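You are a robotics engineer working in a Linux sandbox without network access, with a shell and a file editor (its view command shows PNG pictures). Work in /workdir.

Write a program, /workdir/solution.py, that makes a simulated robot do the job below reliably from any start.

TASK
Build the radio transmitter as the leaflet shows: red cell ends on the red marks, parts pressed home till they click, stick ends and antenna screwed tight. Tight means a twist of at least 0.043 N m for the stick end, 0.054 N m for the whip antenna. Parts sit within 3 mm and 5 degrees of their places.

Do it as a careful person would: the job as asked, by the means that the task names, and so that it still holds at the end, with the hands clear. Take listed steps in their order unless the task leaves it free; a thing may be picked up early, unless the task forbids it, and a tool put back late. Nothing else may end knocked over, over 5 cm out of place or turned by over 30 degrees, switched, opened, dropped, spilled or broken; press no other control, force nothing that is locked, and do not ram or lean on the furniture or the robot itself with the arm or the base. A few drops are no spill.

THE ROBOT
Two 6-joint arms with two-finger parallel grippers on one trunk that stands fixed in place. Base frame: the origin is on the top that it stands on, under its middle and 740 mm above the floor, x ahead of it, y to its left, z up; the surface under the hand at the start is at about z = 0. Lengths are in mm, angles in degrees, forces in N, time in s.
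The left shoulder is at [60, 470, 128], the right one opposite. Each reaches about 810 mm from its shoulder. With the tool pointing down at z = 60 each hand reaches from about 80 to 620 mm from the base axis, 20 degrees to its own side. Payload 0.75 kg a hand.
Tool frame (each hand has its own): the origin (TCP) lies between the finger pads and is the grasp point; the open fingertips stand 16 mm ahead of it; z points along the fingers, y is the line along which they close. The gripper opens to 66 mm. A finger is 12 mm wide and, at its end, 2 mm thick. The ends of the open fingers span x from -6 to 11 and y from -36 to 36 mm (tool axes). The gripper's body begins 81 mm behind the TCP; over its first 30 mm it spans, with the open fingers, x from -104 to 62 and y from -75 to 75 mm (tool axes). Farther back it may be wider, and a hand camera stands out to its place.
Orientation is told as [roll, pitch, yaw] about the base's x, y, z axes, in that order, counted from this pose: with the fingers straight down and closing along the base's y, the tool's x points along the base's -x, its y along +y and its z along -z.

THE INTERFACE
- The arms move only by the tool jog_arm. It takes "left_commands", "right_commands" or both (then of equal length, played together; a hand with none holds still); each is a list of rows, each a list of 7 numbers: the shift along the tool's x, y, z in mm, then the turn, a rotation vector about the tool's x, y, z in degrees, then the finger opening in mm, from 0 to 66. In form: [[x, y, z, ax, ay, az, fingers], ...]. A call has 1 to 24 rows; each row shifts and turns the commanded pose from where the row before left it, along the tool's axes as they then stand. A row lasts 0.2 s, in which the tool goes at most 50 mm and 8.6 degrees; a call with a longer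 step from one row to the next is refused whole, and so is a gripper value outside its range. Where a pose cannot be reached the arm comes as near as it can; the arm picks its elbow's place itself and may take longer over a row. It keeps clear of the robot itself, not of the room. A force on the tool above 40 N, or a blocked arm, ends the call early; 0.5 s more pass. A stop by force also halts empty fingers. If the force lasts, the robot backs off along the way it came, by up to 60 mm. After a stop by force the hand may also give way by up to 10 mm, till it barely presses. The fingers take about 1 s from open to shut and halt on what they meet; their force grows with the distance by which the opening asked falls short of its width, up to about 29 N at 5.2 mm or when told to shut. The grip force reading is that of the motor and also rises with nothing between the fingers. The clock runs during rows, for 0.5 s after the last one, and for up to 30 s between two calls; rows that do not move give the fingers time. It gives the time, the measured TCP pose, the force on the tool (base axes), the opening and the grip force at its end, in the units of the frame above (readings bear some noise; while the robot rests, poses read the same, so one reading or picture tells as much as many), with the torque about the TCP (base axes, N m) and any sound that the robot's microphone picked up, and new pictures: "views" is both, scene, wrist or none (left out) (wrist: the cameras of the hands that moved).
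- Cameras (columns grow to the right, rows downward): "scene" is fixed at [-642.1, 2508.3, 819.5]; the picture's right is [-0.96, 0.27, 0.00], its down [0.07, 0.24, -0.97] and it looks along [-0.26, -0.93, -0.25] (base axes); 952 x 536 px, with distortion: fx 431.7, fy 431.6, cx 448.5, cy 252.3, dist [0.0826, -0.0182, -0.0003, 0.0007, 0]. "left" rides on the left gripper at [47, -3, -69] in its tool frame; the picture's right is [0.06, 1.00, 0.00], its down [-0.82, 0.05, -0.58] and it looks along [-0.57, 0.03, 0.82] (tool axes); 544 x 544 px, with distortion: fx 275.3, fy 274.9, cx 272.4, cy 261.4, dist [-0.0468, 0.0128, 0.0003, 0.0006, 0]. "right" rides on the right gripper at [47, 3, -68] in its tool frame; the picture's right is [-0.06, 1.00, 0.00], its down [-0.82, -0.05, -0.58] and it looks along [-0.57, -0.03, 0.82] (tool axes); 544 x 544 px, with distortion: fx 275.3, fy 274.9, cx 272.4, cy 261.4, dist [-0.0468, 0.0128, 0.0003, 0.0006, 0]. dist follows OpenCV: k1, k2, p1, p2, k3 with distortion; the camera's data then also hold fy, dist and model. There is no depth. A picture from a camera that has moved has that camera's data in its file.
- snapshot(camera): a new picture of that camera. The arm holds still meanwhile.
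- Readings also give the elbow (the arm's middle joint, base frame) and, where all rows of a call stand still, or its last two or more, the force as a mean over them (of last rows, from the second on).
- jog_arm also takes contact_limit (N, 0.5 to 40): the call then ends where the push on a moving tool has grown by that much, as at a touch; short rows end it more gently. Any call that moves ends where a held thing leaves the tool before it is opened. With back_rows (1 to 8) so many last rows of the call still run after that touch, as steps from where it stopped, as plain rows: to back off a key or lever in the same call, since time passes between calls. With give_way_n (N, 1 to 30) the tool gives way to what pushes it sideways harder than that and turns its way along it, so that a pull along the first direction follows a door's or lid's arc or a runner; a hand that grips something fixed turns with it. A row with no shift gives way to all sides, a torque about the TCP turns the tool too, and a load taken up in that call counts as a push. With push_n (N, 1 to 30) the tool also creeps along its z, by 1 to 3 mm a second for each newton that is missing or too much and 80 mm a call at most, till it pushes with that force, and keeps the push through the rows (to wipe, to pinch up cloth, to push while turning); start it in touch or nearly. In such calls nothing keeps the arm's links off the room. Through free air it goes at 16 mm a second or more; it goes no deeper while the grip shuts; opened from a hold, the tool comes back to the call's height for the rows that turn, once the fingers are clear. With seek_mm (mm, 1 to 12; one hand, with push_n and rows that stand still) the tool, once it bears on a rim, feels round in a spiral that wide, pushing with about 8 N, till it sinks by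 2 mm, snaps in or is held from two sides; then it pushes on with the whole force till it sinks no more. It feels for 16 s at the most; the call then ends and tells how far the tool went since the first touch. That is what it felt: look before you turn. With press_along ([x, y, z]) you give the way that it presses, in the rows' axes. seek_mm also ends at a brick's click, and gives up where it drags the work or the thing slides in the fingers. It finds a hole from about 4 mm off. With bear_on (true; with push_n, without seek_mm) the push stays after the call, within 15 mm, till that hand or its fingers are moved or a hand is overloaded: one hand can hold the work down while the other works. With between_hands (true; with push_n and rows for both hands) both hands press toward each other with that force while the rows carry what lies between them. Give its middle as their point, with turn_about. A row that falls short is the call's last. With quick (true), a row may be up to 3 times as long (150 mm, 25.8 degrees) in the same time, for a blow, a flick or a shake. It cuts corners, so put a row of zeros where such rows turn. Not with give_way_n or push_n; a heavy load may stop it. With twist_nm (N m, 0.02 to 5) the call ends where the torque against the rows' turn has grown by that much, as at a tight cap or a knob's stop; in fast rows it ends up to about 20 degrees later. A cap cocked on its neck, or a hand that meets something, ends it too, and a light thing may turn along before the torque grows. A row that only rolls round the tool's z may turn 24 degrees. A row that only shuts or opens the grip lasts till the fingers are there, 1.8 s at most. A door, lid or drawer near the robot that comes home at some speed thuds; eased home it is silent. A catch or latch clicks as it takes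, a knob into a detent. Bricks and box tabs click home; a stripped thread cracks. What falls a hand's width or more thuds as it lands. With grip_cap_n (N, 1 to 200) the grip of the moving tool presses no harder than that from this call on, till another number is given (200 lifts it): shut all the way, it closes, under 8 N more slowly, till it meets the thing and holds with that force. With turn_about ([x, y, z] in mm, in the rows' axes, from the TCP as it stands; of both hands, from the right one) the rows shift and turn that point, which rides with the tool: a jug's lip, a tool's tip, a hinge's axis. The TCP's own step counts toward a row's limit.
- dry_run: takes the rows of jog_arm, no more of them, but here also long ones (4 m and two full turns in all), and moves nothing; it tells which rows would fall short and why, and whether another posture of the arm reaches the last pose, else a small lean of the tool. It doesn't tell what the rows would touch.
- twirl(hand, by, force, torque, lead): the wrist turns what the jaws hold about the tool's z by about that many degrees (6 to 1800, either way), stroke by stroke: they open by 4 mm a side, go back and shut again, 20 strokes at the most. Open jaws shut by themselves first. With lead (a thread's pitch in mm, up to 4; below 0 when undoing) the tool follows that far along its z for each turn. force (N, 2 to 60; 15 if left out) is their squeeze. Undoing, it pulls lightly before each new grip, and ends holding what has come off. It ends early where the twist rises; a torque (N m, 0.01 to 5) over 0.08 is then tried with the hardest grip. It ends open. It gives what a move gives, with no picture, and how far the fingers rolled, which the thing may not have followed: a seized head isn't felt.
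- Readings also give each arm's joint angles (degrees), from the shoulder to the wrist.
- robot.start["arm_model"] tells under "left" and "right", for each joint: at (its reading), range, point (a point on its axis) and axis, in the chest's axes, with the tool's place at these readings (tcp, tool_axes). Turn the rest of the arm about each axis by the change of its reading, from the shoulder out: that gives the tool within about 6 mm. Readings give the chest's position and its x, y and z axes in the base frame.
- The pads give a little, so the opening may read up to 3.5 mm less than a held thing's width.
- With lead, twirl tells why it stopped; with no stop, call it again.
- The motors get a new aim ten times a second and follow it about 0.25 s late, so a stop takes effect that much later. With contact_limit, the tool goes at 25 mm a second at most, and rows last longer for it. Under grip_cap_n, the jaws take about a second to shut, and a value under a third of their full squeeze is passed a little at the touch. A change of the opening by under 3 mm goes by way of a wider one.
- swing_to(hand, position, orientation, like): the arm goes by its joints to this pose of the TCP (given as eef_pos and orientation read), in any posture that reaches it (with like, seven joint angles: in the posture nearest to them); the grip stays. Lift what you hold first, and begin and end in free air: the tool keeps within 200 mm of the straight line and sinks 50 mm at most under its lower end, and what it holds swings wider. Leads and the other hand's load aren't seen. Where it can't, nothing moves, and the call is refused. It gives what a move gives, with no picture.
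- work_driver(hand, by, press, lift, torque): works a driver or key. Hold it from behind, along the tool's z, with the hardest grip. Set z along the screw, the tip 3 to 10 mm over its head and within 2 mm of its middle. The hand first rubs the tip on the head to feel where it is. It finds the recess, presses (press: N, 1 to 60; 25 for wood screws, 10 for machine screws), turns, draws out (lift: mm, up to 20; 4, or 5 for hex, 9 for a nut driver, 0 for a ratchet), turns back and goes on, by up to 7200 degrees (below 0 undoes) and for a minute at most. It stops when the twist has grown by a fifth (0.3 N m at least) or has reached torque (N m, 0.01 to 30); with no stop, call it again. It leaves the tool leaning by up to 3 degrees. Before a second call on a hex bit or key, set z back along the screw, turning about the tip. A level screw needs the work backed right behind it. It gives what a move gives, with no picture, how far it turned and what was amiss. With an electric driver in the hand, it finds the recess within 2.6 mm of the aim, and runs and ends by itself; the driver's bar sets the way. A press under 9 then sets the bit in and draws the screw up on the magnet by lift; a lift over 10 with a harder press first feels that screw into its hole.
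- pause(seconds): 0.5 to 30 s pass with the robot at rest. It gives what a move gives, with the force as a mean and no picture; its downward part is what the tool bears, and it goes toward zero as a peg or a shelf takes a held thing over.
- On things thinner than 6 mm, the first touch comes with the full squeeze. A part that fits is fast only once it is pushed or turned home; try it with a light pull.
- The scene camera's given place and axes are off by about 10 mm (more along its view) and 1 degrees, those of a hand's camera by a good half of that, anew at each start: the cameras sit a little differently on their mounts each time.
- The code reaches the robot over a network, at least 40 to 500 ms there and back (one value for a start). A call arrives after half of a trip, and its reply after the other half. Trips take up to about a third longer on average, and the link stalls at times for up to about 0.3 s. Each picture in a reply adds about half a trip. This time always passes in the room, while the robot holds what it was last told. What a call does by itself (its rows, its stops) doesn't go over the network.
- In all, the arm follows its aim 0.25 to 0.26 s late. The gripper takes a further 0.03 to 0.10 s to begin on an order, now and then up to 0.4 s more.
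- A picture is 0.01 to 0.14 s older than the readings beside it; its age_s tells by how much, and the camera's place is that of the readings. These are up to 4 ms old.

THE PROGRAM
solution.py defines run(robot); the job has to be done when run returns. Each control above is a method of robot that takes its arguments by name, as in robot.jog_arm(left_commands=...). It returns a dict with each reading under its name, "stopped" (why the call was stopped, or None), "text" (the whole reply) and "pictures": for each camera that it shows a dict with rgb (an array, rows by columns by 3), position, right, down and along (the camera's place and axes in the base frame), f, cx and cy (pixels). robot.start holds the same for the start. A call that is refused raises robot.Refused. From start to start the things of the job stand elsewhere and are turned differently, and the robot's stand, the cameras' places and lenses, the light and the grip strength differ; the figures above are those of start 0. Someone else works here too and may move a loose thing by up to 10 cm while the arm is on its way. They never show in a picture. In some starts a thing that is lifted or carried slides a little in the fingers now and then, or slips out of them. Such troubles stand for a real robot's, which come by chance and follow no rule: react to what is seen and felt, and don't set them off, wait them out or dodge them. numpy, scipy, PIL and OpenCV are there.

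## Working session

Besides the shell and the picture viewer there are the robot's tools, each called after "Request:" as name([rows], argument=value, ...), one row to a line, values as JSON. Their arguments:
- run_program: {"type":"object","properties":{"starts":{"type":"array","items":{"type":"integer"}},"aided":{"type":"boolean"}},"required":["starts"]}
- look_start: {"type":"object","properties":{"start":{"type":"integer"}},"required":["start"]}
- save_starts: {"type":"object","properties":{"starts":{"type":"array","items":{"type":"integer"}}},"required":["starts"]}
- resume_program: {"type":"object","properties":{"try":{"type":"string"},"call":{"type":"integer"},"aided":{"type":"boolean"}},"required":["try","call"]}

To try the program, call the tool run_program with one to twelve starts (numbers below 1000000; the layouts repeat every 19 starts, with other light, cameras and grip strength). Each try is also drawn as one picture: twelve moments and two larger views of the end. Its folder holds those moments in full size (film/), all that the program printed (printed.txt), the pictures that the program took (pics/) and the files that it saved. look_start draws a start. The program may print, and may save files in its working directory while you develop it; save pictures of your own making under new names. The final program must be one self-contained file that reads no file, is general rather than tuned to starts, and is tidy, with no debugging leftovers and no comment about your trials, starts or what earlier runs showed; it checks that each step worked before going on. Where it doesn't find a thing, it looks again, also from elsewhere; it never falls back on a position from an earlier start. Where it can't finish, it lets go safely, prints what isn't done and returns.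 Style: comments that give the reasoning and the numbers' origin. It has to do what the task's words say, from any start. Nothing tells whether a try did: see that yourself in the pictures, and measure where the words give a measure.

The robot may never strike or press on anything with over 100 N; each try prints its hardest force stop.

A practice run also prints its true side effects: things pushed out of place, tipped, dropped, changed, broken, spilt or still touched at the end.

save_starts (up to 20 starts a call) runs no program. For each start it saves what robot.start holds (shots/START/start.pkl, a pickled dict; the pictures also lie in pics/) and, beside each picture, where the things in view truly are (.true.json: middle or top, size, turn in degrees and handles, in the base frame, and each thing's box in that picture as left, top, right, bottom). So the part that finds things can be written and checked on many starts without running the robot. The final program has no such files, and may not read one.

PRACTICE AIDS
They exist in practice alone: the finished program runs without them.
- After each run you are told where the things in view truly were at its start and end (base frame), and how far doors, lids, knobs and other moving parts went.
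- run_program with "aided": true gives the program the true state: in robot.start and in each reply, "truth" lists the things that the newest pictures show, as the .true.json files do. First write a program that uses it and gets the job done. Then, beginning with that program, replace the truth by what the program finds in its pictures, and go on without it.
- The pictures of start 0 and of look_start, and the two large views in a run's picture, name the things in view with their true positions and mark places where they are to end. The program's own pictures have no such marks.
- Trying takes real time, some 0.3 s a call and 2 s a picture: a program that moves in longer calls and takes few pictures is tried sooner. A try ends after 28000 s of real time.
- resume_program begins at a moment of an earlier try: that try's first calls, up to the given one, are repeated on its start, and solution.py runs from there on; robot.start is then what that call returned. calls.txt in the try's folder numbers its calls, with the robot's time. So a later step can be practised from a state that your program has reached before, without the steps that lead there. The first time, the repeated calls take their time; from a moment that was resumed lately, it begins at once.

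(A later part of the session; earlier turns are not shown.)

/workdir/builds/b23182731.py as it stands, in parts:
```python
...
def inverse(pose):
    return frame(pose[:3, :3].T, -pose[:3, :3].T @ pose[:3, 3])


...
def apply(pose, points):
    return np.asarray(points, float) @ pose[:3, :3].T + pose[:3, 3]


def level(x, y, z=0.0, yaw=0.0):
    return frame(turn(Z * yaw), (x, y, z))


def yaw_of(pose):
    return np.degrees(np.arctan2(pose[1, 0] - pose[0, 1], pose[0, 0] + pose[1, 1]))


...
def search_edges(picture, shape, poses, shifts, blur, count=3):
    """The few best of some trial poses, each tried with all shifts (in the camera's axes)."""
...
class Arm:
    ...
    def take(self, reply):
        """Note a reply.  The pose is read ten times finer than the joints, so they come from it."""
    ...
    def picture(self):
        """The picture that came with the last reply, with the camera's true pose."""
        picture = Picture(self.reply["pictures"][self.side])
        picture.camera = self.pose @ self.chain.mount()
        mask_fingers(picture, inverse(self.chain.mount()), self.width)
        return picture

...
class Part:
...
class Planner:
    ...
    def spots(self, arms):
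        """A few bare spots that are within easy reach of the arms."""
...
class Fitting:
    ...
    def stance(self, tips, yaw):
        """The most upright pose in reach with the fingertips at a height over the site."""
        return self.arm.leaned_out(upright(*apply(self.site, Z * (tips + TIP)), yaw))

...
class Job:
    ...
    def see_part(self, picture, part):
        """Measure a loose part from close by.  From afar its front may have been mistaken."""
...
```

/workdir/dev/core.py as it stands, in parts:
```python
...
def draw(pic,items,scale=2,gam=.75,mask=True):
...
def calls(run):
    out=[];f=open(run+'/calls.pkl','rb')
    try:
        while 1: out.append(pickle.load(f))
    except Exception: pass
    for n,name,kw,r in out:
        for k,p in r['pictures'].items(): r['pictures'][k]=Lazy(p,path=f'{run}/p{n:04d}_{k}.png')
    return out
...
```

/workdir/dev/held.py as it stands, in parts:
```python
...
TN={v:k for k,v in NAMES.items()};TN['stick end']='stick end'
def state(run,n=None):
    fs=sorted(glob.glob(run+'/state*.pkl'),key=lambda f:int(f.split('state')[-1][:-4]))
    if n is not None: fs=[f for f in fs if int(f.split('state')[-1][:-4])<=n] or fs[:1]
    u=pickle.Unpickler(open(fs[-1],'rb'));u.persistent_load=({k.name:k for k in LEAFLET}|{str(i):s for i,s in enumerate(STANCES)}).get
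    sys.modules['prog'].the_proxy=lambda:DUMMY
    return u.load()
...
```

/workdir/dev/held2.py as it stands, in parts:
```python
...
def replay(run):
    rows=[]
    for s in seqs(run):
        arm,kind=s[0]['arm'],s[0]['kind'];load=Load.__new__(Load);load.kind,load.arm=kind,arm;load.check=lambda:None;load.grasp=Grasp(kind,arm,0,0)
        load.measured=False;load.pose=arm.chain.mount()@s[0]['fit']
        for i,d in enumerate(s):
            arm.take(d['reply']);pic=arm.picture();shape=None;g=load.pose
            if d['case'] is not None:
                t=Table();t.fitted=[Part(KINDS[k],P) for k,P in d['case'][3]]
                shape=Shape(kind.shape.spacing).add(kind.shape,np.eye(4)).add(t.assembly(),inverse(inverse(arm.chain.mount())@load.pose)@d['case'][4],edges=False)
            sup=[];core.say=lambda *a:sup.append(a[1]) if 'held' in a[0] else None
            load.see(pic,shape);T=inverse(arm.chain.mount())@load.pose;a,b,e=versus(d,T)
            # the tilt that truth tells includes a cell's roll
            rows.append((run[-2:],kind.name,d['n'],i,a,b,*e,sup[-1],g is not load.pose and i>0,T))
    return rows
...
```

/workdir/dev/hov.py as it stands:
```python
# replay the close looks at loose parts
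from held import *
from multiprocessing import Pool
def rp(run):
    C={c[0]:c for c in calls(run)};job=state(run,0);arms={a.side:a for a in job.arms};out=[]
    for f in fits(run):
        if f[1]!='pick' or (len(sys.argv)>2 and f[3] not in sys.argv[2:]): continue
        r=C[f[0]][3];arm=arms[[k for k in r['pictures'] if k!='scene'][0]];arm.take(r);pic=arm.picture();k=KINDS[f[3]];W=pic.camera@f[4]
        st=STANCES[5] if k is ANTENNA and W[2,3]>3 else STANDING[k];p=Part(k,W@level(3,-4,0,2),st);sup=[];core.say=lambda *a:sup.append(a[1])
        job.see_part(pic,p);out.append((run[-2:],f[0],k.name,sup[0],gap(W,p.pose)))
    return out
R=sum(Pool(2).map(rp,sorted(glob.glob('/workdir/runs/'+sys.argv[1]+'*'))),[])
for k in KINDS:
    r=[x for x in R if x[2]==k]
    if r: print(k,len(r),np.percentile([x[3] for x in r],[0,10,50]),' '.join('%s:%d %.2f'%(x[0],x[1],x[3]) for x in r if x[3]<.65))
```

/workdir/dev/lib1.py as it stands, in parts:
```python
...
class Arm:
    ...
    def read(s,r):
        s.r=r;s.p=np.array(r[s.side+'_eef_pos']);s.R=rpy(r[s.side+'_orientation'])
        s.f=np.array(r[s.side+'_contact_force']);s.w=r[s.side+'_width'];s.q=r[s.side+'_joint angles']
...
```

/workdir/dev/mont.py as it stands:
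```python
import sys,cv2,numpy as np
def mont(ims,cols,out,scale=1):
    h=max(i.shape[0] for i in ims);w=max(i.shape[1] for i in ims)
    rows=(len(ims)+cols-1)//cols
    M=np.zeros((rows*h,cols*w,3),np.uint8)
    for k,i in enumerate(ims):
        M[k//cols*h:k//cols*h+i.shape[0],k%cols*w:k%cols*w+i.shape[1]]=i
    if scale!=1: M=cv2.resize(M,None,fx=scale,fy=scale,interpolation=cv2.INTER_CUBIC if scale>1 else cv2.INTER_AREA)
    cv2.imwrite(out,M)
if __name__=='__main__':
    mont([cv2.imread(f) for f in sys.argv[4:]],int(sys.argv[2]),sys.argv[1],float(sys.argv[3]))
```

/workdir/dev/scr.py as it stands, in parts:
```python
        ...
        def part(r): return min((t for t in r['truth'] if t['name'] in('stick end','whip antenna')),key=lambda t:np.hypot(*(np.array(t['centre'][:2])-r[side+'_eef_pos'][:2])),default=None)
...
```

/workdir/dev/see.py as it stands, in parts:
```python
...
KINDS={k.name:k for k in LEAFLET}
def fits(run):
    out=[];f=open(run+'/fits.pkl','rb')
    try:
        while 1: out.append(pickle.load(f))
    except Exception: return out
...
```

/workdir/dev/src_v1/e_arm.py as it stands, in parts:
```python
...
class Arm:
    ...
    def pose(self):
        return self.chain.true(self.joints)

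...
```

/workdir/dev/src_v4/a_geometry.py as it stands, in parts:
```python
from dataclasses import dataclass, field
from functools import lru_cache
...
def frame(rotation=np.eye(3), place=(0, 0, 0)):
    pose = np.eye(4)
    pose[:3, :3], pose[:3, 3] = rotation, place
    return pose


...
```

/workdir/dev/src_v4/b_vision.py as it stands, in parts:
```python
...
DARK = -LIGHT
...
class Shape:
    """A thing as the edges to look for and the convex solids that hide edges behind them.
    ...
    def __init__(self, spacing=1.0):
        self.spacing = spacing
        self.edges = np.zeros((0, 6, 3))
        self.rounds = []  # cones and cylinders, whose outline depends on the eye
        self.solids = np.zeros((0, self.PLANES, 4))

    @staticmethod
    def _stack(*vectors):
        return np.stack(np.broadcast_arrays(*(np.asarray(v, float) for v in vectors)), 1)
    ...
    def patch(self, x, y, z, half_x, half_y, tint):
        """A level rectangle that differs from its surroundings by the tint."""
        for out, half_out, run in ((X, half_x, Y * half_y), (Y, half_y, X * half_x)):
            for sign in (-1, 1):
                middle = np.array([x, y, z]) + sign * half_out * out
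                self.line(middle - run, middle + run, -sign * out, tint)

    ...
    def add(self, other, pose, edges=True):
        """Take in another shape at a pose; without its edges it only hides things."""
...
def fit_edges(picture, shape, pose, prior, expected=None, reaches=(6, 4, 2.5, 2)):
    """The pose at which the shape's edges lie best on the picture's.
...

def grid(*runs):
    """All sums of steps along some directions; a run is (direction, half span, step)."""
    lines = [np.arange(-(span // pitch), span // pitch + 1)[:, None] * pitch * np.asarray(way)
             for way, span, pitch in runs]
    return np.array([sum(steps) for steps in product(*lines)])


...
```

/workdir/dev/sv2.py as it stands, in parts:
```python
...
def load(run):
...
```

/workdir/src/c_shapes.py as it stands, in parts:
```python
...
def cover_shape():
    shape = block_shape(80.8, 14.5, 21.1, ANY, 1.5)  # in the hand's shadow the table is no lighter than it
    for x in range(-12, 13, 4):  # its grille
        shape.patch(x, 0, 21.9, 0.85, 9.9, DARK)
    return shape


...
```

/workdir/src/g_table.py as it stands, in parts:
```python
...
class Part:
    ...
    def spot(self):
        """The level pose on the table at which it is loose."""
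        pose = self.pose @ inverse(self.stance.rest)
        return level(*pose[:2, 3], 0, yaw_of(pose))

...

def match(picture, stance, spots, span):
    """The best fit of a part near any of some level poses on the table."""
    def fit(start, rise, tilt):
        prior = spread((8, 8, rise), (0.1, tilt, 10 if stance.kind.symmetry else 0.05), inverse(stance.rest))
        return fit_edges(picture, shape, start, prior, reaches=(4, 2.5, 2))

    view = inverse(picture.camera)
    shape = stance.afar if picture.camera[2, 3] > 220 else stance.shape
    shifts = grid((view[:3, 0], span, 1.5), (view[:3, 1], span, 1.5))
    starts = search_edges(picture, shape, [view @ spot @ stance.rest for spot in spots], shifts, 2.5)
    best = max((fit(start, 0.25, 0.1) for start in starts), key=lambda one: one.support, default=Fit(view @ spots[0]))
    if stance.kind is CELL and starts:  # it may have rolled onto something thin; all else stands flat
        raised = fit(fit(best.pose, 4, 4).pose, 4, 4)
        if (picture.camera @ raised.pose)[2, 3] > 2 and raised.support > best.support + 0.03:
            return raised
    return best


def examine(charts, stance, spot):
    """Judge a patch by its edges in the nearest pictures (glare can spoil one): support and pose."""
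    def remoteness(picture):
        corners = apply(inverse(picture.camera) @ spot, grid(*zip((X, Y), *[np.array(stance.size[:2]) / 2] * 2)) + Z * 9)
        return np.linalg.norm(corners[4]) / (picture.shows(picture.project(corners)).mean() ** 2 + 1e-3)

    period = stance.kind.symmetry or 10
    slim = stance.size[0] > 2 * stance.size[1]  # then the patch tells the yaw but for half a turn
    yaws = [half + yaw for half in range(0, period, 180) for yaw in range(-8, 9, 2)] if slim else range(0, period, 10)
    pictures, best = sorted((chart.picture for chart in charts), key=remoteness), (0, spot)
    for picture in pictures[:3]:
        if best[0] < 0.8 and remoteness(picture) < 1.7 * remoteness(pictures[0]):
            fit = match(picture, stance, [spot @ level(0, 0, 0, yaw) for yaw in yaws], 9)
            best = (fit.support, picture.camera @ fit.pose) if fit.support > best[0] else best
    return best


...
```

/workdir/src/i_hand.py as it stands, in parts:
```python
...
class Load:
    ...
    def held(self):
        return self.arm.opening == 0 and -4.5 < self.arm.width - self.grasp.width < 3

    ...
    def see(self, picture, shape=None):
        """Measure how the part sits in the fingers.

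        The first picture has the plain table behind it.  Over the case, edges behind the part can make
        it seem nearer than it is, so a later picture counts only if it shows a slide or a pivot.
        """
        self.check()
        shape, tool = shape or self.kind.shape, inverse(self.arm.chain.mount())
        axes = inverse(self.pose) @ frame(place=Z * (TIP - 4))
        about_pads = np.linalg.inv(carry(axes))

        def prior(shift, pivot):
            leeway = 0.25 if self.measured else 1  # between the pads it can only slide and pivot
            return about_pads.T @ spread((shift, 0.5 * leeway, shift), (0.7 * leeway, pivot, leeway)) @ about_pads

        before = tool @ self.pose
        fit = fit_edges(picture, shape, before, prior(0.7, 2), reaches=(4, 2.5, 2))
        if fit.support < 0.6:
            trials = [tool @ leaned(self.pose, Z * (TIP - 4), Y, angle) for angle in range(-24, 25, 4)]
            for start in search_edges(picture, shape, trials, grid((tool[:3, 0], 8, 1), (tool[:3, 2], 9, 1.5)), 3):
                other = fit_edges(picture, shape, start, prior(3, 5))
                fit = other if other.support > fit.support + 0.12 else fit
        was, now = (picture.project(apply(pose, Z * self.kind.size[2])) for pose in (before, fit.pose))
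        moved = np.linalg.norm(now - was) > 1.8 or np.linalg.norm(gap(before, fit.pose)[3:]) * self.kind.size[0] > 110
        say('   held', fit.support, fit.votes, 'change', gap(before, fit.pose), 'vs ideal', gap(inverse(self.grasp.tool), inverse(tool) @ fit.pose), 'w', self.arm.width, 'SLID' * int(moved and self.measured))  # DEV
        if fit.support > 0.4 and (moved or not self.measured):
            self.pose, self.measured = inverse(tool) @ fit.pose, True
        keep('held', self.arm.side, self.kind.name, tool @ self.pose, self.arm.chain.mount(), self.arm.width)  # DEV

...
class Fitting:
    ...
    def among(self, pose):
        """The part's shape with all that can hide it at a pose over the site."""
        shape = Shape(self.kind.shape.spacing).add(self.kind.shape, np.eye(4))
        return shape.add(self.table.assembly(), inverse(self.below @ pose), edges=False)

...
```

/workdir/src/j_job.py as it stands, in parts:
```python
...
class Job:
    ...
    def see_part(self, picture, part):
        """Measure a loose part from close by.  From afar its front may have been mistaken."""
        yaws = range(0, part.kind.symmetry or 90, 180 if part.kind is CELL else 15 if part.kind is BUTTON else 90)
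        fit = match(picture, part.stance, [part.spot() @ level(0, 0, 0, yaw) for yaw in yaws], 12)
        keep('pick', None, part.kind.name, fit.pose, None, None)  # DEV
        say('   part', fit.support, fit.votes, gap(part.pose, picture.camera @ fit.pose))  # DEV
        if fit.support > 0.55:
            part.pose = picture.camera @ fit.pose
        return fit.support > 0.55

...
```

```bash
cd /workdir/dev && cat held.py proxy.py x8.py part.sh see2.py scr.py; ls; ls ../runs | tail -30; du -sh ../runs; df -h /workdir | tail -1
```

```text
# offline replay of the held-part measurements against the truth
from see import *
import os
TN={v:k for k,v in NAMES.items()};TN['stick end']='stick end'
def state(run,n=None):
    fs=sorted(glob.glob(run+'/state*.pkl'),key=lambda f:int(f.split('state')[-1][:-4]))
    if n is not None: fs=[f for f in fs if int(f.split('state')[-1][:-4])<=n] or fs[:1]
    u=pickle.Unpickler(open(fs[-1],'rb'));u.persistent_load=({k.name:k for k in LEAFLET}|{str(i):s for i,s in enumerate(STANCES)}).get
    sys.modules['prog'].the_proxy=lambda:DUMMY
    return u.load()
class DUMMY: Refused=KeyError
import core
def say(*a): pass
def keep(*a): pass
core.say=say;core.keep=keep
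def seqs(run):
    C={c[0]:c for c in calls(run)};F=fits(run);job=state(run,0);arms={a.side:a for a in job.arms};out=[];cur=None
    for f in F:
        if f[1]=='pick': cur=None
        if f[1]=='held':
            if cur is None: cur=[];out.append(cur)
            case=[g for g in F if g[0]==f[0] and g[1]=='case']
            cur.append(dict(n=f[0],side=f[2],kind=KINDS[f[3]],fit=f[4],reply=C[f[0]][3],case=case[0] if case else None,arm=arms[f[2]]))
    return out
def versus(d,T):
    """T: part in camera frame. returns own tilt, true tilt, error relative to the case (x,y,z)"""
    arm=d['arm'];cam=arm.pose@arm.chain.mount();W=cam@T;k=d['kind'];tr=d['reply']['truth']
    mid=apply(W,Z*k.top/2);c=[t for t in tr if t['name']==TN[k.name]]
    if not c: return lean_of(W),np.nan,np.full(3,np.nan)
    t=min(c,key=lambda t:np.linalg.norm(t['centre']-mid));ct=[t for t in tr if 'case' in t['name']]
    if d['case'] is None or not ct: return lean_of(W),t['tilt'],np.full(3,np.nan)
    P=level(*ct[0]['centre'][:2],0,ct[0]['yaw'])@level(0,-6)
    return lean_of(W),t['tilt'],apply(inverse(d['case'][4])@T,Z*k.top/2)-apply(inverse(P),t['centre'])
if __name__=='__main__':
  for run in sorted(glob.glob('/workdir/runs/'+sys.argv[1]+'*')):
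    for s in seqs(run):
        o=[]
        for d in s:
            d['arm'].take(d['reply']);a,b,e=versus(d,d['fit']);o.append((d['n'],a,b,e))
        if max(abs(a-b) for _,a,b,_ in o)>2.5 or max(b for _,a,b,_ in o)>3.5: print(run[-2:],s[0]['kind'].name,s[0]['n'],' '.join('%.0f/%s'%(a,b) for _,a,b,_ in o))
import pickle,time,sys
np.set_printoptions(precision=2,suppress=True,linewidth=190)
PROXY=None
def the_proxy(): return PROXY
class Proxy:
    def __init__(s,robot,n=0):
        global PROXY;PROXY=s
        s.r=robot;s.start=robot.start;s.Refused=robot.Refused;s.n=n;s.f=open('calls.pkl','wb');s.log=open('log.txt','w');s.t0=time.time();s.dump('start',{},robot.start)
    def __reduce__(s): return the_proxy,()
    def dump(s,name,kw,r):
        r=dict(r)
        for k,p in (r.get('pictures') or {}).items():
            if k!='scene': cv2.imwrite(f'p{s.n:04d}_{k}.png',p['rgb'][...,::-1])
        r['pictures']={k:{a:b for a,b in p.items() if a!='rgb'} for k,p in (r.get('pictures') or {}).items()};pickle.dump((s.n,name,kw,r),s.f);s.f.flush()
    def say(s,*a):
        print('[%d %.0fs]'%(s.n,time.time()-s.t0),*[('%.2f'%x if isinstance(x,float) else x) for x in a],file=s.log);s.log.flush()
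    def save(s,obj):
        with open(f'state{s.n}.pkl','wb') as f:
            p=pickle.Pickler(f);p.persistent_id=lambda o:o.name if isinstance(o,Kind) else str(STANCES.index(o)) if isinstance(o,Stance) else None;p.dump(obj)
        s.say('STATE saved')
    def __getattr__(s,name):
        def f(**kw):
            t=time.time();r=getattr(s.r,name)(**kw);s.n+=1;s.dump(name,dict(kw,real=time.time()-t,at=t-s.t0),r)
            if 'text' in r and (extra(r) or r.get('stopped')): s.say('   *',name,r.get('stopped'),extra(r))
            return r
        return f
def say(*a): PROXY.say(*a)
def keep(tag,*items):
    with open('fits.pkl','ab') as f: pickle.dump((PROXY.n,tag,*items),f)
STD=('clock','chest','left_','right_','left joints','right joints','truth')
def extra(r): return [l for l in r['text'].split('\n') if not l.startswith(STD)]

def resume(robot,run,n):
    import glob
    robot=Proxy(robot,n);u=pickle.Unpickler(open(glob.glob(f'/workdir/runs/{run}*/state{n}.pkl')[0],'rb'));u.persistent_load=({k.name:k for k in LEAFLET}|{str(i):s for i,s in enumerate(STANCES)}).get
    return robot,u.load()
import traceback
def tq(arm): return np.array(arm.reply[arm.side+'_ft_torque']),np.array(arm.reply[arm.side+'_contact_force'])
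def screw(self,load):
    arm,kind=self.arm,self.kind;height=gap(self.site,load.place)[2]
    for stroke in range(12):
        arm.grip(0,grip_cap_n=12)
        say('  gripped',arm.width,arm.reply[arm.side+'_gripper_force'],gap(self.site,arm.pose)[:3],*tq(arm))
        arm.move(shifted(arm.pose,-Z*1.0),pace=3,rest=0,free=False)
        j=arm.joints[5]
        st=arm.spin(160-arm.joints[5],16,twist_nm=1.4*kind.twist)
        say('  stroke',stroke,st,arm.joints[5]-j,gap(self.site,arm.pose)[:3],lean_of(arm.pose),arm.width,*tq(arm),arm.sounds)
        arm.grip(kind.size[0]+10)
        say('  opened',gap(self.site,arm.pose)[:3],*tq(arm))
        if st: 
            self.stops=getattr(self,'stops',0)+1
            if self.stops==3: break
        arm.spin(-160-arm.joints[5],views='wrist')
        offset,support=self.inspect(arm.picture(),(height,height-1.5))
        height=offset[2] if support>.4 else height
        target=self.stance(height+kind.grip,yaw_of(arm.pose@frame(FINGERS_DOWN)))
        say('  centre',np.array(arm.miss(target)),lean_of(target))
        arm.settle(target,(0.7,1.5,1),2)
        say('  centred',np.array(arm.miss(target)))
    arm.grip(arm.opening,grip_cap_n=200)
def run(robot):
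    robot,job=resume(robot,'020',330)
    try:
        for kind in (END,ANTENNA):
            goal=job.fetch(kind);load=job.load;arm=load.arm
            f,arm.sounds=Fitting(job.table,arm,kind,goal),''
            f.enter(load);arm.bear(0,load.place[:3,3]);robot.save((job,f))
            screw(f,load);job.load=None;job.table.loose.remove(load.part)
            f.inspect(withdraw(arm,kind),(kind.seat,kind.seat-3,kind.seat-6))
            job.table.fitted.append(Part(kind,goal));robot.save(job)
        for a in job.arms: job.park(a)
    except Exception: say(traceback.format_exc())
#!/bin/bash
# part.sh run kind nth [exclude] : the log of the nth plan for a kind
awk -v k="PLAN $2" -v n=$3 '/PLAN /{on=0} index($0,k){c++; if(c==n) on=1} on' /workdir/runs/$1*/log.txt | grep -v -E "STATE|${4:-   case|   down|   part|   held|\* jog}" | sed -E 's/change \[[^]]*\] vs ideal//; s/ +/ /g; s/\[ /[/g; s/^\[([0-9]+) [0-9]+s\]/\1/; s/ aim \[[^]]*\]//' | cut -c1-${5:-110}
# python see2.py run start:n start:n ... -> tmp/a.png
from see import *
import argparse,os
p=argparse.ArgumentParser();p.add_argument('run');p.add_argument('n',nargs='+');p.add_argument('-c',default='0,400,0,544');p.add_argument('-s',type=float,default=.72);p.add_argument('-k',type=int,default=4);p.add_argument('-p',action='store_true');a=p.parse_args()
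if os.path.exists('/workdir/tmp/a.png'): os.remove('/workdir/tmp/a.png')
import see;ims=[];real=see.mont
def grab(i,c,f): ims.extend(i)
see.mont=grab
for t in a.n:
    s,ns=t.split(':');run=f'/workdir/runs/{a.run}_start{s}';have=sorted(int(f.split('/p')[-1][:4]) for f in glob.glob(run+'/p[0-9]*.png'))
    k=len(ims);show(run,[min(have,key=lambda h:abs(h-int(n))) for n in ns.split(',')],tuple(map(int,a.c.split(','))),a.s,a.k,not a.p)
    for im in ims[k:]: cv2.putText(im,'s'+s,(70,22),0,.8,(0,0,255),2)
real(ims,a.k,'/workdir/tmp/a.png')
from see import *
for run in sorted(sum((glob.glob('/workdir/runs/'+r+'*') for r in sys.argv[1:]),[])):
    C=calls(run);o=[];last=None;cap=0;seq=[]
    for i,(n,name,kw,r) in enumerate(C):
        if 'grip_cap_n' in kw: cap=kw['grip_cap_n']
        if 'twist_nm' not in kw: continue
        side='left' if 'left_commands' in kw else 'right';p=C[i-1][3]
        def part(r): return min((t for t in r['truth'] if t['name'] in('stick end','whip antenna')),key=lambda t:np.hypot(*(np.array(t['centre'][:2])-r[side+'_eef_pos'][:2])),default=None)
        def case(r): return ([t for t in r['truth'] if 'case' in t['name']]+[None])[0]
        a,b,ca,cb=part(p),part(r),case(p),case(r);roll=abs(r[side+'_joint angles'][6]-p[side+'_joint angles'][6])
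        if a is None or ca is None: continue
        turn_=(a['yaw']-ca['yaw']-b['yaw']+cb['yaw']+20)%360-20
        if last is None or n-last>9: seq=[run[-2:]+side[0]+' '+a['name'][:5]];o.append(seq)
        last=n;mv=np.hypot(*(np.array(ca['centre'][:2])-cb['centre'][:2]))
        seq.append(('F' if cap>15 else '')+('%d/%d'%(turn_,roll) if abs(turn_-roll)>9 or r['stopped'] or cap>15 else '.')+('!' if r['stopped'] else '')+('(%.2f)'%abs(r[side+'_ft_torque'][2]) if r['stopped'] or abs(turn_-roll)>9 else '')+('m%d'%mv if mv>2.5 else '')+('r%d'%(cb['yaw']-ca['yaw']) if abs(wrapped(cb['yaw']-ca['yaw']))>1 else ''))
    for s in o: print(' '.join(s))
aims.py
ba0.py
build.sh
case0.py
case1.py
case2.py
case3.py
core.py
cs.py
fing0.py
fing1.py
fr0.py
fr1.py
fr2.py
full.py
gaps.py
held.py
held2.py
held3.py
hov.py
kin0.py
kin1.py
lay.py
lg.sh
lib0.py
lib1.py
miss.py
mont.py
mv.py
part.sh
parts0.py
proxy.py
scr.py
see.py
see2.py
src_v1
src_v2
src_v3
src_v4
sv.py
sv2.py
sv3.py
t1.py
t10.py
t11.py
t12.py
t13.py
t14.py
t15.py
t16.py
t17.py
t18.py
t2.py
t3.py
t4.py
t5.py
t6.py
t7.py
t8.py
t9.py
vis0.py
x1.py
x10.py
x2.py
x3.py
x4.py
x5.py
x6.py
x7.py
x8.py
xlib.py
019_start33
019_start34
019_start35
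019_start36
019_start37
020_start0
021_start0
022_start38
022_start39
022_start40
022_start41
022_start42
022_start43
022_start44
022_start45
022_start46
022_start47
023_start45
024_start48
024_start49
024_start50
024_start51
024_start52
024_start53
024_start54
024_start55
024_start56
024_start57
024_start64
024_start65
6.2G	../runs
/dev/vda        252G  7.7G   74G  10% /
```

```bash
cd /workdir/dev && cat core.py see.py; cp -r ../src src_v5; python scr.py 024 022; time python held2.py 024
```

```text
import glob,sys
sys.path.insert(0,'/workdir/dev')
for _f in sorted(glob.glob('/workdir/src/[a-y]_*.py')): exec(compile(open(_f).read(),_f,'exec'))
import pickle,time
from mont import mont
np.set_printoptions(precision=2,suppress=True,linewidth=170)
def draw(pic,items,scale=2,gam=.75,mask=True):
    im=(255*(np.clip(pic.colours[...,::-1],0,255)/255)**gam).astype(np.uint8)
    im=cv2.resize(im,None,fx=scale,fy=scale,interpolation=cv2.INTER_CUBIC)
    if mask:
        cs,_=cv2.findContours(cv2.resize(pic.free,None,fx=scale,fy=scale,interpolation=0),cv2.RETR_LIST,cv2.CHAIN_APPROX_SIMPLE);cv2.drawContours(im,cs,-1,(0,160,255),1)
    for shape,T in items:
        p,uv,n,t,w=shape.outline(pic,T)
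        if len(p)==0: continue
        off,st=pic.edges(uv,n,t,2)
        for q,o,s in zip(uv,off,st): cv2.circle(im,tuple((((q+.5)*scale-.5)*16).astype(int).tolist()),14,(0,255,0) if abs(o)<1 and s>.09 else (255,0,255),-1,cv2.LINE_AA,4)
    return im
def fit_dims(keys,views,rounds=(4,3,2,2),verbose=True,sig=3):
    """views: list of dict(pic,make,pose,prior[,expected]); joint GN on D[keys] and the poses (Schur)."""
    D0={k:D[k] for k in keys}
    for v in views: v.setdefault('expected',v['pose'])
    for reach in rounds:
        n=len(keys);H=np.eye(n)/sig**2;b=np.array([D0[k]-D[k] for k in keys])/sig**2;rs=[]
        for v in views:
            pic=v['pic'];shape=v['make']();f=fit_edges(pic,shape,v['pose'],v['prior'],v['expected'],(reach,reach));T=v['pose']=f.pose;v['fit']=f
            eq=edge_equations(pic,shape,T,reach)
            if eq is None: continue
            P,found,nn,J,w,clear=eq;uv=pic.project(apply(T,P));r=((found-uv)*nn).sum(1);t=w*clear/(1+(3.5*r/reach)**2)**2/EDGE_NOISE**2
            eye=inverse(T)[:3,3];allp=lambda s:np.concatenate([s.edges,*s._flanks(eye)])[:,0];A=allp(shape)
            from scipy.spatial import cKDTree
            idx=cKDTree(A).query(P)[1];K=np.zeros((len(P),n))
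            for i,k in enumerate(keys):
                for e in (1e-4,-1e-4):
                    D[k]+=e;B=allp(v['make']());D[k]-=e
                    if len(B)==len(A): K[:,i]=((pic.project(apply(T,B[idx]))-uv)*nn).sum(1)/e;break
            Hjj=J.T@(J*t[:,None])+v['prior'];Hjk=J.T@(K*t[:,None]);S=np.linalg.solve(Hjj,Hjk)
            H+=K.T@(K*t[:,None])-Hjk.T@S;b+=K.T@(t*r)-S.T@(J.T@(t*r)+v['prior']@gap(T,v['expected']));rs+=list(r[clear>.5])
        d=np.linalg.solve(H,b)
        for k,x in zip(keys,d): D[k]+=x
    sd=np.sqrt(np.diag(np.linalg.inv(H)))
    if verbose: print('median miss %.2f'%np.median(np.abs(rs)),'support %.2f'%np.mean([v['fit'].support for v in views]),' '.join('%s=%.2f(%.2f)'%(k,D[k],s) for k,s in zip(keys,sd)))
NAMES={'screen module':'screen','button module':'button','stick gimbal':'gimbal','gimbal bezel':'bezel','trim wheel':'wheel','stick end':'end','round cell':'cell','battery cover':'cover','whip antenna':'antenna'}
def zoom(pic,items,n=300,pad=1.35,**kw):
    shape,T=items[0];uv=shape.outline(pic,T,clipped=False)[1];c=(uv.min(0)+uv.max(0))/2;h=max(np.ptp(uv,axis=0).max()/2*pad,12);k=int(min(6,np.ceil(n/2/h)))
    im=draw(pic,items,k,**kw);M=np.array([[n/2/h/k,0,n/2-(c[0]+.5)*n/2/h],[0,n/2/h/k,n/2-(c[1]+.5)*n/2/h]])
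    return cv2.warpAffine(im,M,(n,n))
def calls(run):
    out=[];f=open(run+'/calls.pkl','rb')
    try:
        while 1: out.append(pickle.load(f))
    except Exception: pass
    for n,name,kw,r in out:
        for k,p in r['pictures'].items(): r['pictures'][k]=Lazy(p,path=f'{run}/p{n:04d}_{k}.png')
    return out
class Lazy(dict):
    def __missing__(s,k):
        if k!='rgb': raise KeyError(k)
        return cv2.imread(s['path'])[...,::-1].copy()
def last(k=1): return sorted(glob.glob('/workdir/runs/*'))[-k]
from core import *
import types;_m=types.ModuleType('prog');_m.__dict__.update(globals());sys.modules['prog']=_m
KINDS={k.name:k for k in LEAFLET}
def fits(run):
    out=[];f=open(run+'/fits.pkl','rb')
    try:
        while 1: out.append(pickle.load(f))
    except Exception: return out
def show(run,ns,crop=(0,400,0,544),scale=1.1,cols=3,dots=True):
    C={c[0]:c for c in calls(run)};F=fits(run);ims=[]
    for n in ns:
        side=[k for k in C[n][3]['pictures'] if k!='scene'][0];pic=Picture(C[n][3]['pictures'][side]);items=[]
        for m,tag,sd,what,T,mount,w in [f[:7] for f in F if f[0]==n and f[1] in('case','held','pick','left')]:
            if mount is not None: mask_fingers(pic,inverse(mount),w)
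            if tag=='case':
                sh=Shape(2.).add(CASE,np.eye(4))
                for k,P in what: sh.add(KINDS[k].shape,P)
                for _,h in items: sh.add(_,inverse(T)@h,edges=False)
            else: sh=KINDS[what].shape
            items.append((sh,T))
        im=draw(pic,items if dots else [],3,mask=False);im=im[crop[0]*3:crop[1]*3,crop[2]*3:crop[3]*3];im=cv2.resize(im,None,fx=scale/3,fy=scale/3,interpolation=cv2.INTER_AREA);cv2.putText(im,str(n),(5,22),0,.8,(0,0,255),2);ims.append(im)
    mont(ims,cols,'/workdir/tmp/a.png')
if __name__=='__main__':
    import argparse;p=argparse.ArgumentParser();p.add_argument('n',nargs='+',type=int);p.add_argument('-r',default=last());p.add_argument('-c',default='0,400,0,544');p.add_argument('-s',type=float,default=.8);p.add_argument('-k',type=int,default=3);p.add_argument('-p',action='store_true');a=p.parse_args()
    show(a.r if '/' in a.r else glob.glob('/workdir/runs/'+a.r+'*')[0],a.n,tuple(map(int,a.c.split(','))),a.s,a.k,not a.p)
39r stick . . . . . . 243/255!(0.01) F2/18!(0.07)
39l stick . . . . . . 226/248!(0.04) F4/12!(0.01)
39r whip  . . . . . . . 176/202!(0.05) F15/21!(0.09)
42l stick . . . . 312/322(0.01)m2 . 303/322(0.06) 1/17!(0.02) F5/6!(0.01)
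42l stick . . . . . . 243/268!(0.07)m3 F1/4!(0.05)
42l whip  . . . . . 26/32!(0.04) F8/23!(0.07)
48r stick . 310/319(0.01) . . . . 268/319(0.02) 0/100!(0.00)m6
48r stick 2/320!(0.03)m4 F2/20!(0.06)
49r stick . . . . . . 261/282!(0.00) F2/2!(0.02)
49l stick . . . . . . 246/319(0.06) -1/6!(0.04) F8/8!(0.00)
49l whip  331/319(0.03) . 332/319(0.03) 331/318(0.05) 121/121!(0.11) F7/7!(0.06)
50l stick . . . . . . 239/253!(0.03) F3/18!(0.01)
50l stick . . . . . . 240/268!(0.06) F5/6!(0.01)
50l whip  . . . . 148/159!(0.06) F11/12!(0.04)
51r stick . . . . . . 260/318(0.02) 6/317(0.06)m5r-2 F1/9!(0.01)
51l stick . . . . . . 240/316!(0.02) F4/4!(0.04)
51r whip  . . .
52l stick . . . . . . 242/324(0.04) 1/8!(0.04) F7/8!(0.00)
52l stick . . . . . . 216/323(0.03) 1/8!(0.06) F1/3!(0.01)
52l whip  . . . . 134/138!(0.07) F8/63(0.07) 0/323(0.03) 0/4!(0.08) F0/24!(0.01)
53r stick . . . . . . 244/272!(0.06) F8/8!(0.01)
53l stick . . . . . . 241/320(0.07) 1/71!(0.02) F7/27!(0.05)
53r whip  . . . . 212/216!(0.07) F6/7!(0.07)
54r stick . . . . . . 231/263!(0.01) F4/4!(0.05)
54l stick . . . . . . 233/244!(0.05) F4/8!(0.02)
54r whip  . . . . 151/149!(0.08) F4/5!(0.09)
55r stick . . . . . . 244/280!(0.04) F7/6!(0.03)
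55l stick . . . . . . 234/267!(0.04) F6/5!(0.04)
55r whip  . . . . 154/162!(0.03) F5/5!(0.13)
56r stick . . . . . . 241/319(0.05) -1/41!(0.03) F6/6!(0.01)
56r stick . . . . . . 236/293!(0.04) F5/15!(0.01)
56r whip  . . . . 212/232!(0.04) F6/6!(0.10)
57l stick . . . . . . 257/293!(0.03) F2/8!(0.03)
57r stick . . . . . . 240/276!(0.08) F5/4!(0.03)
57l whip  . . . . 228/234!(0.05) F3/5!(0.07)
64l stick . . . . . . . 7/35!(0.02) F4/22!(0.01)
64l stick . . . . . . 238/319(0.01) 0/122!(0.06) F2/19!(0.04)
64l whip  . . . . 190/200!(0.07) F4/3!(0.09)
65r stick . . . . . . 232/245!(0.03) F1/5!(0.02)
65l stick . . . . . . 225/224!(0.04) F3/3!(0.00)
65l whip  . . . . 138/146!(0.09) F13/15!(0.14)
screen     n  53 tilt err mean 0.53 >2.5:  0  xy rms 0.62 z mean 0.54 sd 0.35 support 0.87 p10 0.81 slid 0 
button     n 113 tilt err mean 0.54 >2.5:  0  xy rms 1.59 z mean 0.12 sd 0.94 support 0.74 p10 0.60 slid 0 
wheel      n 124 tilt err mean 0.61 >2.5:  0  xy rms 0.86 z mean 0.07 sd 0.46 support 0.90 p10 0.84 slid 0 
cell       n 145 tilt err mean 0.73 >2.5:  1  xy rms 0.93 z mean -0.06 sd 0.91 support 0.61 p10 0.48 slid 7 49:164S 49:198S 51:164S 51:199 52:156S 54:161S 64:193S 65:186S
cover      n 183 tilt err mean 0.70 >2.5:  4  xy rms 3.40 z mean -0.57 sd 0.76 support 0.86 p10 0.78 slid 32 48:221S 51:225S 51:227 51:234 51:238S 51:247S 51:249S 51:255S 53:216S 53:224S 53:231S 53:238S 53:258S 53:300S 53:302S 53:309S 53:317S 54:192S 54:203S 54:215S 54:222S 56:203S 56:209S 56:221S 56:228S 56:237S 56:244S 65:206S 65:207S 
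gimbal     n 121 tilt err mean 0.55 >2.5:  6  xy rms 0.82 z mean 0.45 sd 0.51 support 0.75 p10 0.59 slid 1 65:312S 65:313 65:314 65:317 65:319 65:320 65:323
bezel      n 129 tilt err mean 0.39 >2.5:  0  xy rms 0.81 z mean -0.16 sd 0.38 support 0.72 p10 0.64 slid 2 51:385S 55:246S
stick end  n 119 tilt err mean 0.97 >2.5:  6  xy rms 1.54 z mean 0.32 sd 1.23 support 0.87 p10 0.78 slid 2 48:386 48:387S 48:388 48:389 48:390S 48:392 57:363
antenna    n  58 tilt err mean 0.97 >2.5:  0  xy rms 1.09 z mean 0.07 sd 0.82 support 0.79 p10 0.72 slid 10 49:433S 50:399S 50:420S 52:469S 53:551S 53:554S 57:426S 57:427S 57:430S 64:479S
real	0m28.247s
user	0m52.444s
sys	0m1.547s
```

```bash
cd /workdir && python - <<'E'
import re
def sub(f,a,b,n=1):
    s=open(f).read();assert s.count(a)>=1,(f,a);open(f,'w').write(s.replace(a,b) if n==0 else s.replace(a,b,n))
sub('src/b_vision.py','''        self.solids = np.zeros((0, self.PLANES, 4))

''','''        self.solids = np.zeros((0, self.PLANES, 4))
        self.repeats = []  # shifts that lay a pattern on it onto itself

''')
sub('src/b_vision.py','''def grid(*runs):''','''def fit_part(picture, shape, pose, prior, reaches=(4, 2.5, 2)):
    """Like fit_edges; but a pattern also fits a period off, so those poses are tried as well."""
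    fit = fit_edges(picture, shape, pose, prior, reaches=reaches)
    others = [fit_edges(picture, shape, fit.pose @ frame(place=shift), prior, reaches=(2.5, 2)) for shift in shape.repeats]
    return max([fit, *others], key=lambda one: one.support)


def grid(*runs):''')
sub('src/c_shapes.py','''        shape.patch(x, 0, 21.9, 0.85, 9.9, DARK)
''','''        shape.patch(x, 0, 21.9, 0.85, 9.9, DARK)
    shape.repeats = [X * x for x in (-8, -4, 4, 8)]
''')
sub('src/g_table.py','return fit_edges(picture, shape, start, prior, reaches=(4, 2.5, 2))','return fit_part(picture, shape, start, prior)')
sub('src/i_hand.py','fit = fit_edges(picture, shape, before, prior(0.7, 2), reaches=(4, 2.5, 2))','fit = fit_part(picture, shape, before, prior(0.7, 2))')
sub('src/i_hand.py','other = fit_edges(picture, shape, start, prior(3, 5))','other = fit_part(picture, shape, start, prior(3, 5), (6, 4, 2.5, 2))')
sub('src/i_hand.py','''        shape = Shape(self.kind.shape.spacing).add(self.kind.shape, np.eye(4))
        return shape.add(''','''        return copy(self.kind.shape).add(''')
sub('src/a_geometry.py','from dataclasses','from copy import copy\nfrom dataclasses')
sub('dev/held2.py','Shape(kind.shape.spacing).add(kind.shape,np.eye(4))','copy(kind.shape)')
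E
cd dev; cat > held4.py <<'E'
from held2 import *
R=pickle.load(open('/workdir/tmp/held.pkl','rb'));k=sys.argv[1];cur=None
for x in R:
    if x[1]!=k: continue
    if x[3]==0: print();print(x[0],x[2],end=': ')
    print('%.1f%s'%(x[6],'S'*int(x[10])),end=' ')
E
python held2.py 024 | grep cover; python held4.py cover; python hov.py 024 cover
```

```text
cover      n 183 tilt err mean 0.44 >2.5:  0  xy rms 0.69 z mean -0.73 sd 0.58 support 0.95 p10 0.91 slid 37 48:213S 48:221S 51:225S 51:227S 51:238S 51:247S 51:249S 51:253S 51:255S 53:216S 53:222S 53:231S 53:238S 53:258S 53:261S 53:300S 53:309S 53:311S 53:317S 54:190S 54:197S 54:203S 54:208S 54:215S 54:220S 56:203S 56:209S 56:214S 56:221

48 212: nan 1.2S -0.2 -0.7 -0.4 0.4S 
49 211: nan 0.6 -0.1 0.5 
50 201: nan -0.0 0.5 0.0 
51 217: nan -0.1 -0.9 0.1 0.0 -0.3S 0.0S -0.4 0.2 0.1 0.1 -0.8S 0.3 0.1 0.3 -0.0S -0.1S 0.5 -0.3S -0.4S -0.2 0.2 -0.3 0.1 -0.0 nan 
51 297: nan 0.1 -0.3 -0.3 0.3 
52 196: nan -0.2 -0.3 0.4 
53 208: nan 0.6 0.9 0.9 0.7 0.7S 0.3 0.0 0.7S 0.1 0.5 0.1 0.3S -0.4 0.5 -0.4S 0.2 0.2 -0.3 1.3 0.1 0.4 0.2 0.2 -0.0S nanS 
53 292: nan 0.4 0.3 0.8S 1.2 1.0 1.7S 0.5S 1.1S 
54 178: nan 0.2 0.6 -0.0 0.7 -0.1 0.8 0.1S 0.2 0.3 0.5 0.8S 0.5 0.0S 0.6 0.1S 0.8 0.7 0.4S 0.6 0.1S nan 
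54 253: nan -0.0 0.5 0.2 
55 187: nan -0.5 -0.2 -0.4 -0.0 
56 197: nan 0.0 0.3 0.5S 0.5 0.8S 0.3 0.0S 0.6 0.8S -0.1 0.2S 0.7 0.1 0.6 0.5S -0.1 0.1 -0.0 0.0S nan 
56 275: nan 0.5 -0.1 0.4 0.0 
57 208: nan 0.4 -0.2 0.3 0.3 
64 229: nan 0.2 0.2 -0.0 -0.0 -0.0 -0.1 -0.4 -0.5 -0.6 
65 205: nan -0.4S -0.8 -0.1 -0.1 -0.1S -0.0 0.2 -0.2S 0.3 0.1 0.5 0.3 -0.0 -0.1 0.5 0.4S -0.3 -0.1S -0.1 -0.6 0.1 nan 
65 277: nan 0.1 -0.0 0.3 cover 17 [0.62 0.63 0.89] 48:204 0.63 54:246 0.62 57:200 0.62
```

```bash
cd /workdir/dev && python hov.py 022 cover; cat > hv2.py <<'E'
from held import *
ims=[]
for a in sys.argv[1:]:
    r_,s,n=a.split(':');run=f'/workdir/runs/{r_}_start{s}';n=int(n)
    C={c[0]:c for c in calls(run)};job=state(run,0);arms={a.side:a for a in job.arms}
    f=[f for f in fits(run) if f[0]==n and f[1]=='pick'][0]
    r=C[f[0]][3];arm=arms[[k for k in r['pictures'] if k!='scene'][0]];arm.take(r);pic=arm.picture();k=KINDS[f[3]];W=pic.camera@f[4]
    p=Part(k,W@level(3,-4,0,2),STANDING[k]);job.see_part(pic,p)
    t=min([t for t in r['truth'] if t['name']==TN[k.name]],key=lambda t:np.linalg.norm(t['centre']-p.pose[:3,3]));print(a,apply(inverse(p.pose),t['centre']),t['yaw']-yaw_of(p.pose))
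    ims.append(cv2.resize(draw(pic,[(k.shape,inverse(pic.camera)@p.pose)],2),None,fx=.55,fy=.55,interpolation=cv2.INTER_AREA))
mont(ims,3,'/workdir/tmp/a.png')
E
python hv2.py 024:48:204 024:54:246 024:57:200
```

```text
cover 21 [0.16 0.61 0.94] 38:273 0.61 38:274 0.61 46:302 0.19 46:303 0.16
024:48:204 [-2.15  5.57 10.59] -0.7140865069767699
024:54:246 [-5.31  0.74 10.91] -181.06800351286037
024:57:200 [-1.23  9.16 10.77] -180.69448365751146
```

View /workdir/tmp/a.png

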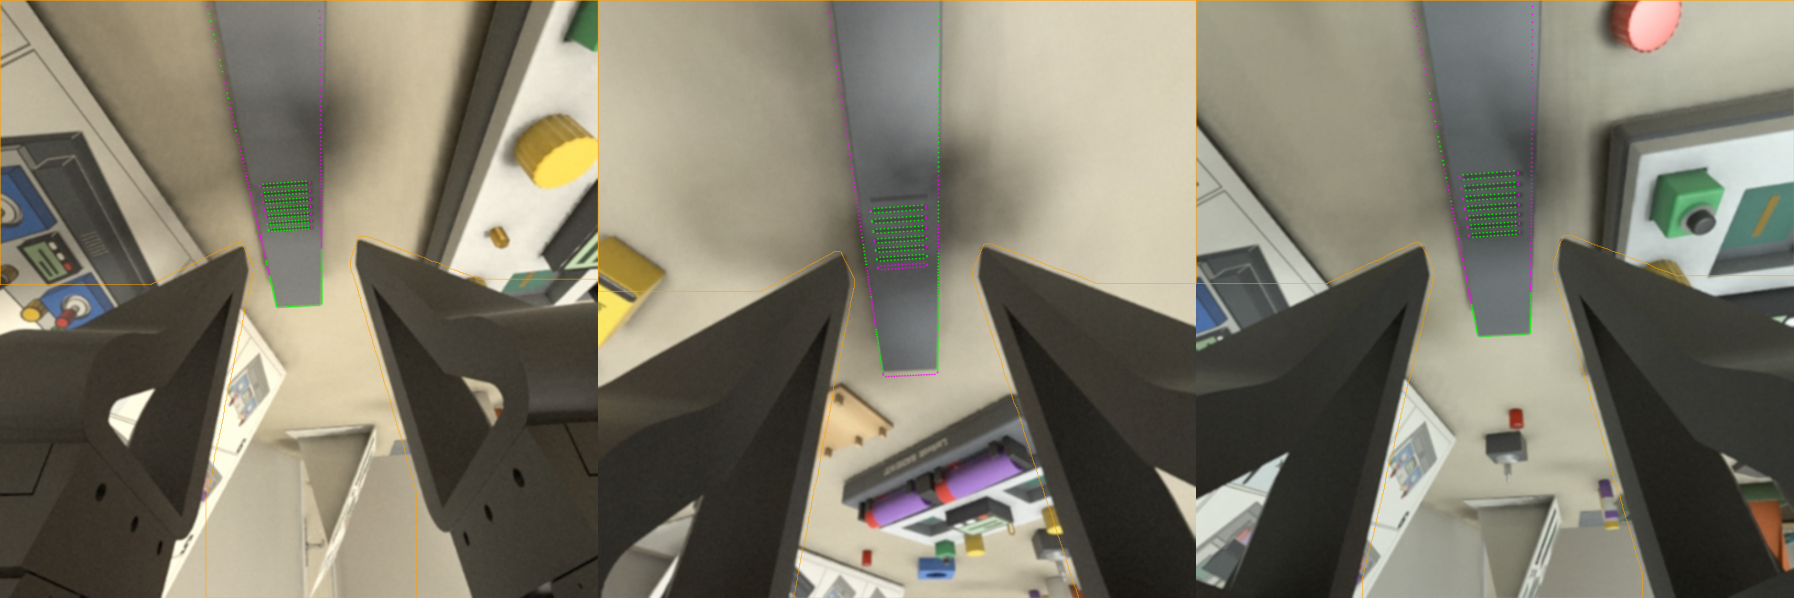

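```bash
cd /workdir && cat > dev/ed.py <<'E'
def sub(f,a,b,n=1):
    f='/workdir/src/'+f if '/' not in f else f
    s=open(f).read();assert s.count(a)>=1,(f,a);open(f,'w').write(s.replace(a,b) if n==0 else s.replace(a,b,n))
E
cd dev; python hov.py 02[24]; python - <<'E'
from ed import sub
sub('g_table.py','''def match(picture, stance, spots, span):
    """The best fit of a part near any of some level poses on the table."""''','''def match(picture, stance, spot, span):
    """The best fit of a part near a level pose on the table, however it is turned."""''')
sub('g_table.py','''    shifts = grid((view[:3, 0], span, 1.5), (view[:3, 1], span, 1.5))
    starts = search_edges(picture, shape, [view @ spot @ stance.rest for spot in spots], shifts, 2.5)
    best = max((fit(start, 0.25, 0.1) for start in starts), key=lambda one: one.support, default=Fit(view @ spots[0]))
''','''    period = stance.kind.symmetry or 10
    slim = stance.size[0] > 2 * stance.size[1]  # then its yaw is known but for half a turn
    yaws = [half + yaw for half in range(0, period, 180) for yaw in range(-8, 9, 2)] if slim else range(0, period, 10)
    trials = [view @ spot @ level(0, 0, 0, yaw) @ stance.rest for yaw in yaws]
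    starts = search_edges(picture, shape, trials, grid((view[:3, 0], span, 1.5), (view[:3, 1], span, 1.5)), 2.5)
    best = max((fit(start, 0.25, 0.1) for start in starts), key=lambda one: one.support, default=Fit(trials[0]))
''')
sub('g_table.py','''    period = stance.kind.symmetry or 10
    slim = stance.size[0] > 2 * stance.size[1]  # then the patch tells the yaw but for half a turn
    yaws = [half + yaw for half in range(0, period, 180) for yaw in range(-8, 9, 2)] if slim else range(0, period, 10)
    pictures,''','''    pictures,''')
sub('g_table.py','match(picture, stance, [spot @ level(0, 0, 0, yaw) for yaw in yaws], 9)','match(picture, stance, spot, 9)')
sub('j_job.py','''        yaws = range(0, part.kind.symmetry or 90, 180 if part.kind is CELL else 15 if part.kind is BUTTON else 90)
        fit = match(picture, part.stance, [part.spot() @ level(0, 0, 0, yaw) for yaw in yaws], 12)
''','''        fit = match(picture, part.stance, part.spot(), 12)
''')
sub('/workdir/dev/hov.py','level(3,-4,0,2)','level(3,-4,0,3)')
E
echo; python hov.py 02[24]
```

```text
screen 25 [0.01 0.58 0.97] 42:47 0.50 45:47 0.14 45:48 0.01
button 75 [0.04 0.78 0.85] 38:162 0.04 38:163 0.05 48:90 0.58
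wheel 54 [0.   0.8  0.95] 42:103 0.00 42:104 0.00 64:109 0.00 64:110 0.00
cell 51 [0.64 0.7  0.82] 54:132 0.64
cover 38 [0.16 0.62 0.89] 38:273 0.61 38:274 0.61 46:302 0.19 46:303 0.16 48:204 0.63 54:246 0.62 57:200 0.62
gimbal 28 [0.82 0.87 0.93] 
bezel 30 [0.11 0.86 0.91] 55:275 0.11 55:276 0.12
stick end 36 [0.2  0.58 0.95] 48:416 0.24 48:417 0.34 48:615 0.23 48:616 0.20
antenna 25 [0.09 0.2  0.81] 50:406 0.64 51:685 0.09 51:686 0.20 51:721 0.19 51:722 0.21 51:757 0.45 51:758 0.52 52:457 0.64

screen 25 [0.01 0.59 0.97] 42:47 0.50 45:47 0.25 45:48 0.01
button 75 [0.04 0.78 0.85] 38:162 0.04 38:163 0.05 48:90 0.59
wheel 54 [0.   0.81 0.95] 42:103 0.00 42:104 0.00 64:109 0.00 64:110 0.01
cell 51 [0.64 0.73 0.83] 54:132 0.64
cover 38 [0.18 0.85 0.93] 46:302 0.18 46:303 0.28
gimbal 28 [0.82 0.87 0.93] 
bezel 30 [0.08 0.86 0.91] 55:275 0.08 55:276 0.12
stick end 36 [0.21 0.58 0.95] 48:416 0.23 48:417 0.35 48:615 0.26 48:616 0.21
antenna 25 [0.15 0.22 0.81] 50:406 0.64 51:685 0.15 51:686 0.23 51:721 0.21 51:722 0.16 51:757 0.45 51:758 0.52 52:457 0.64
```

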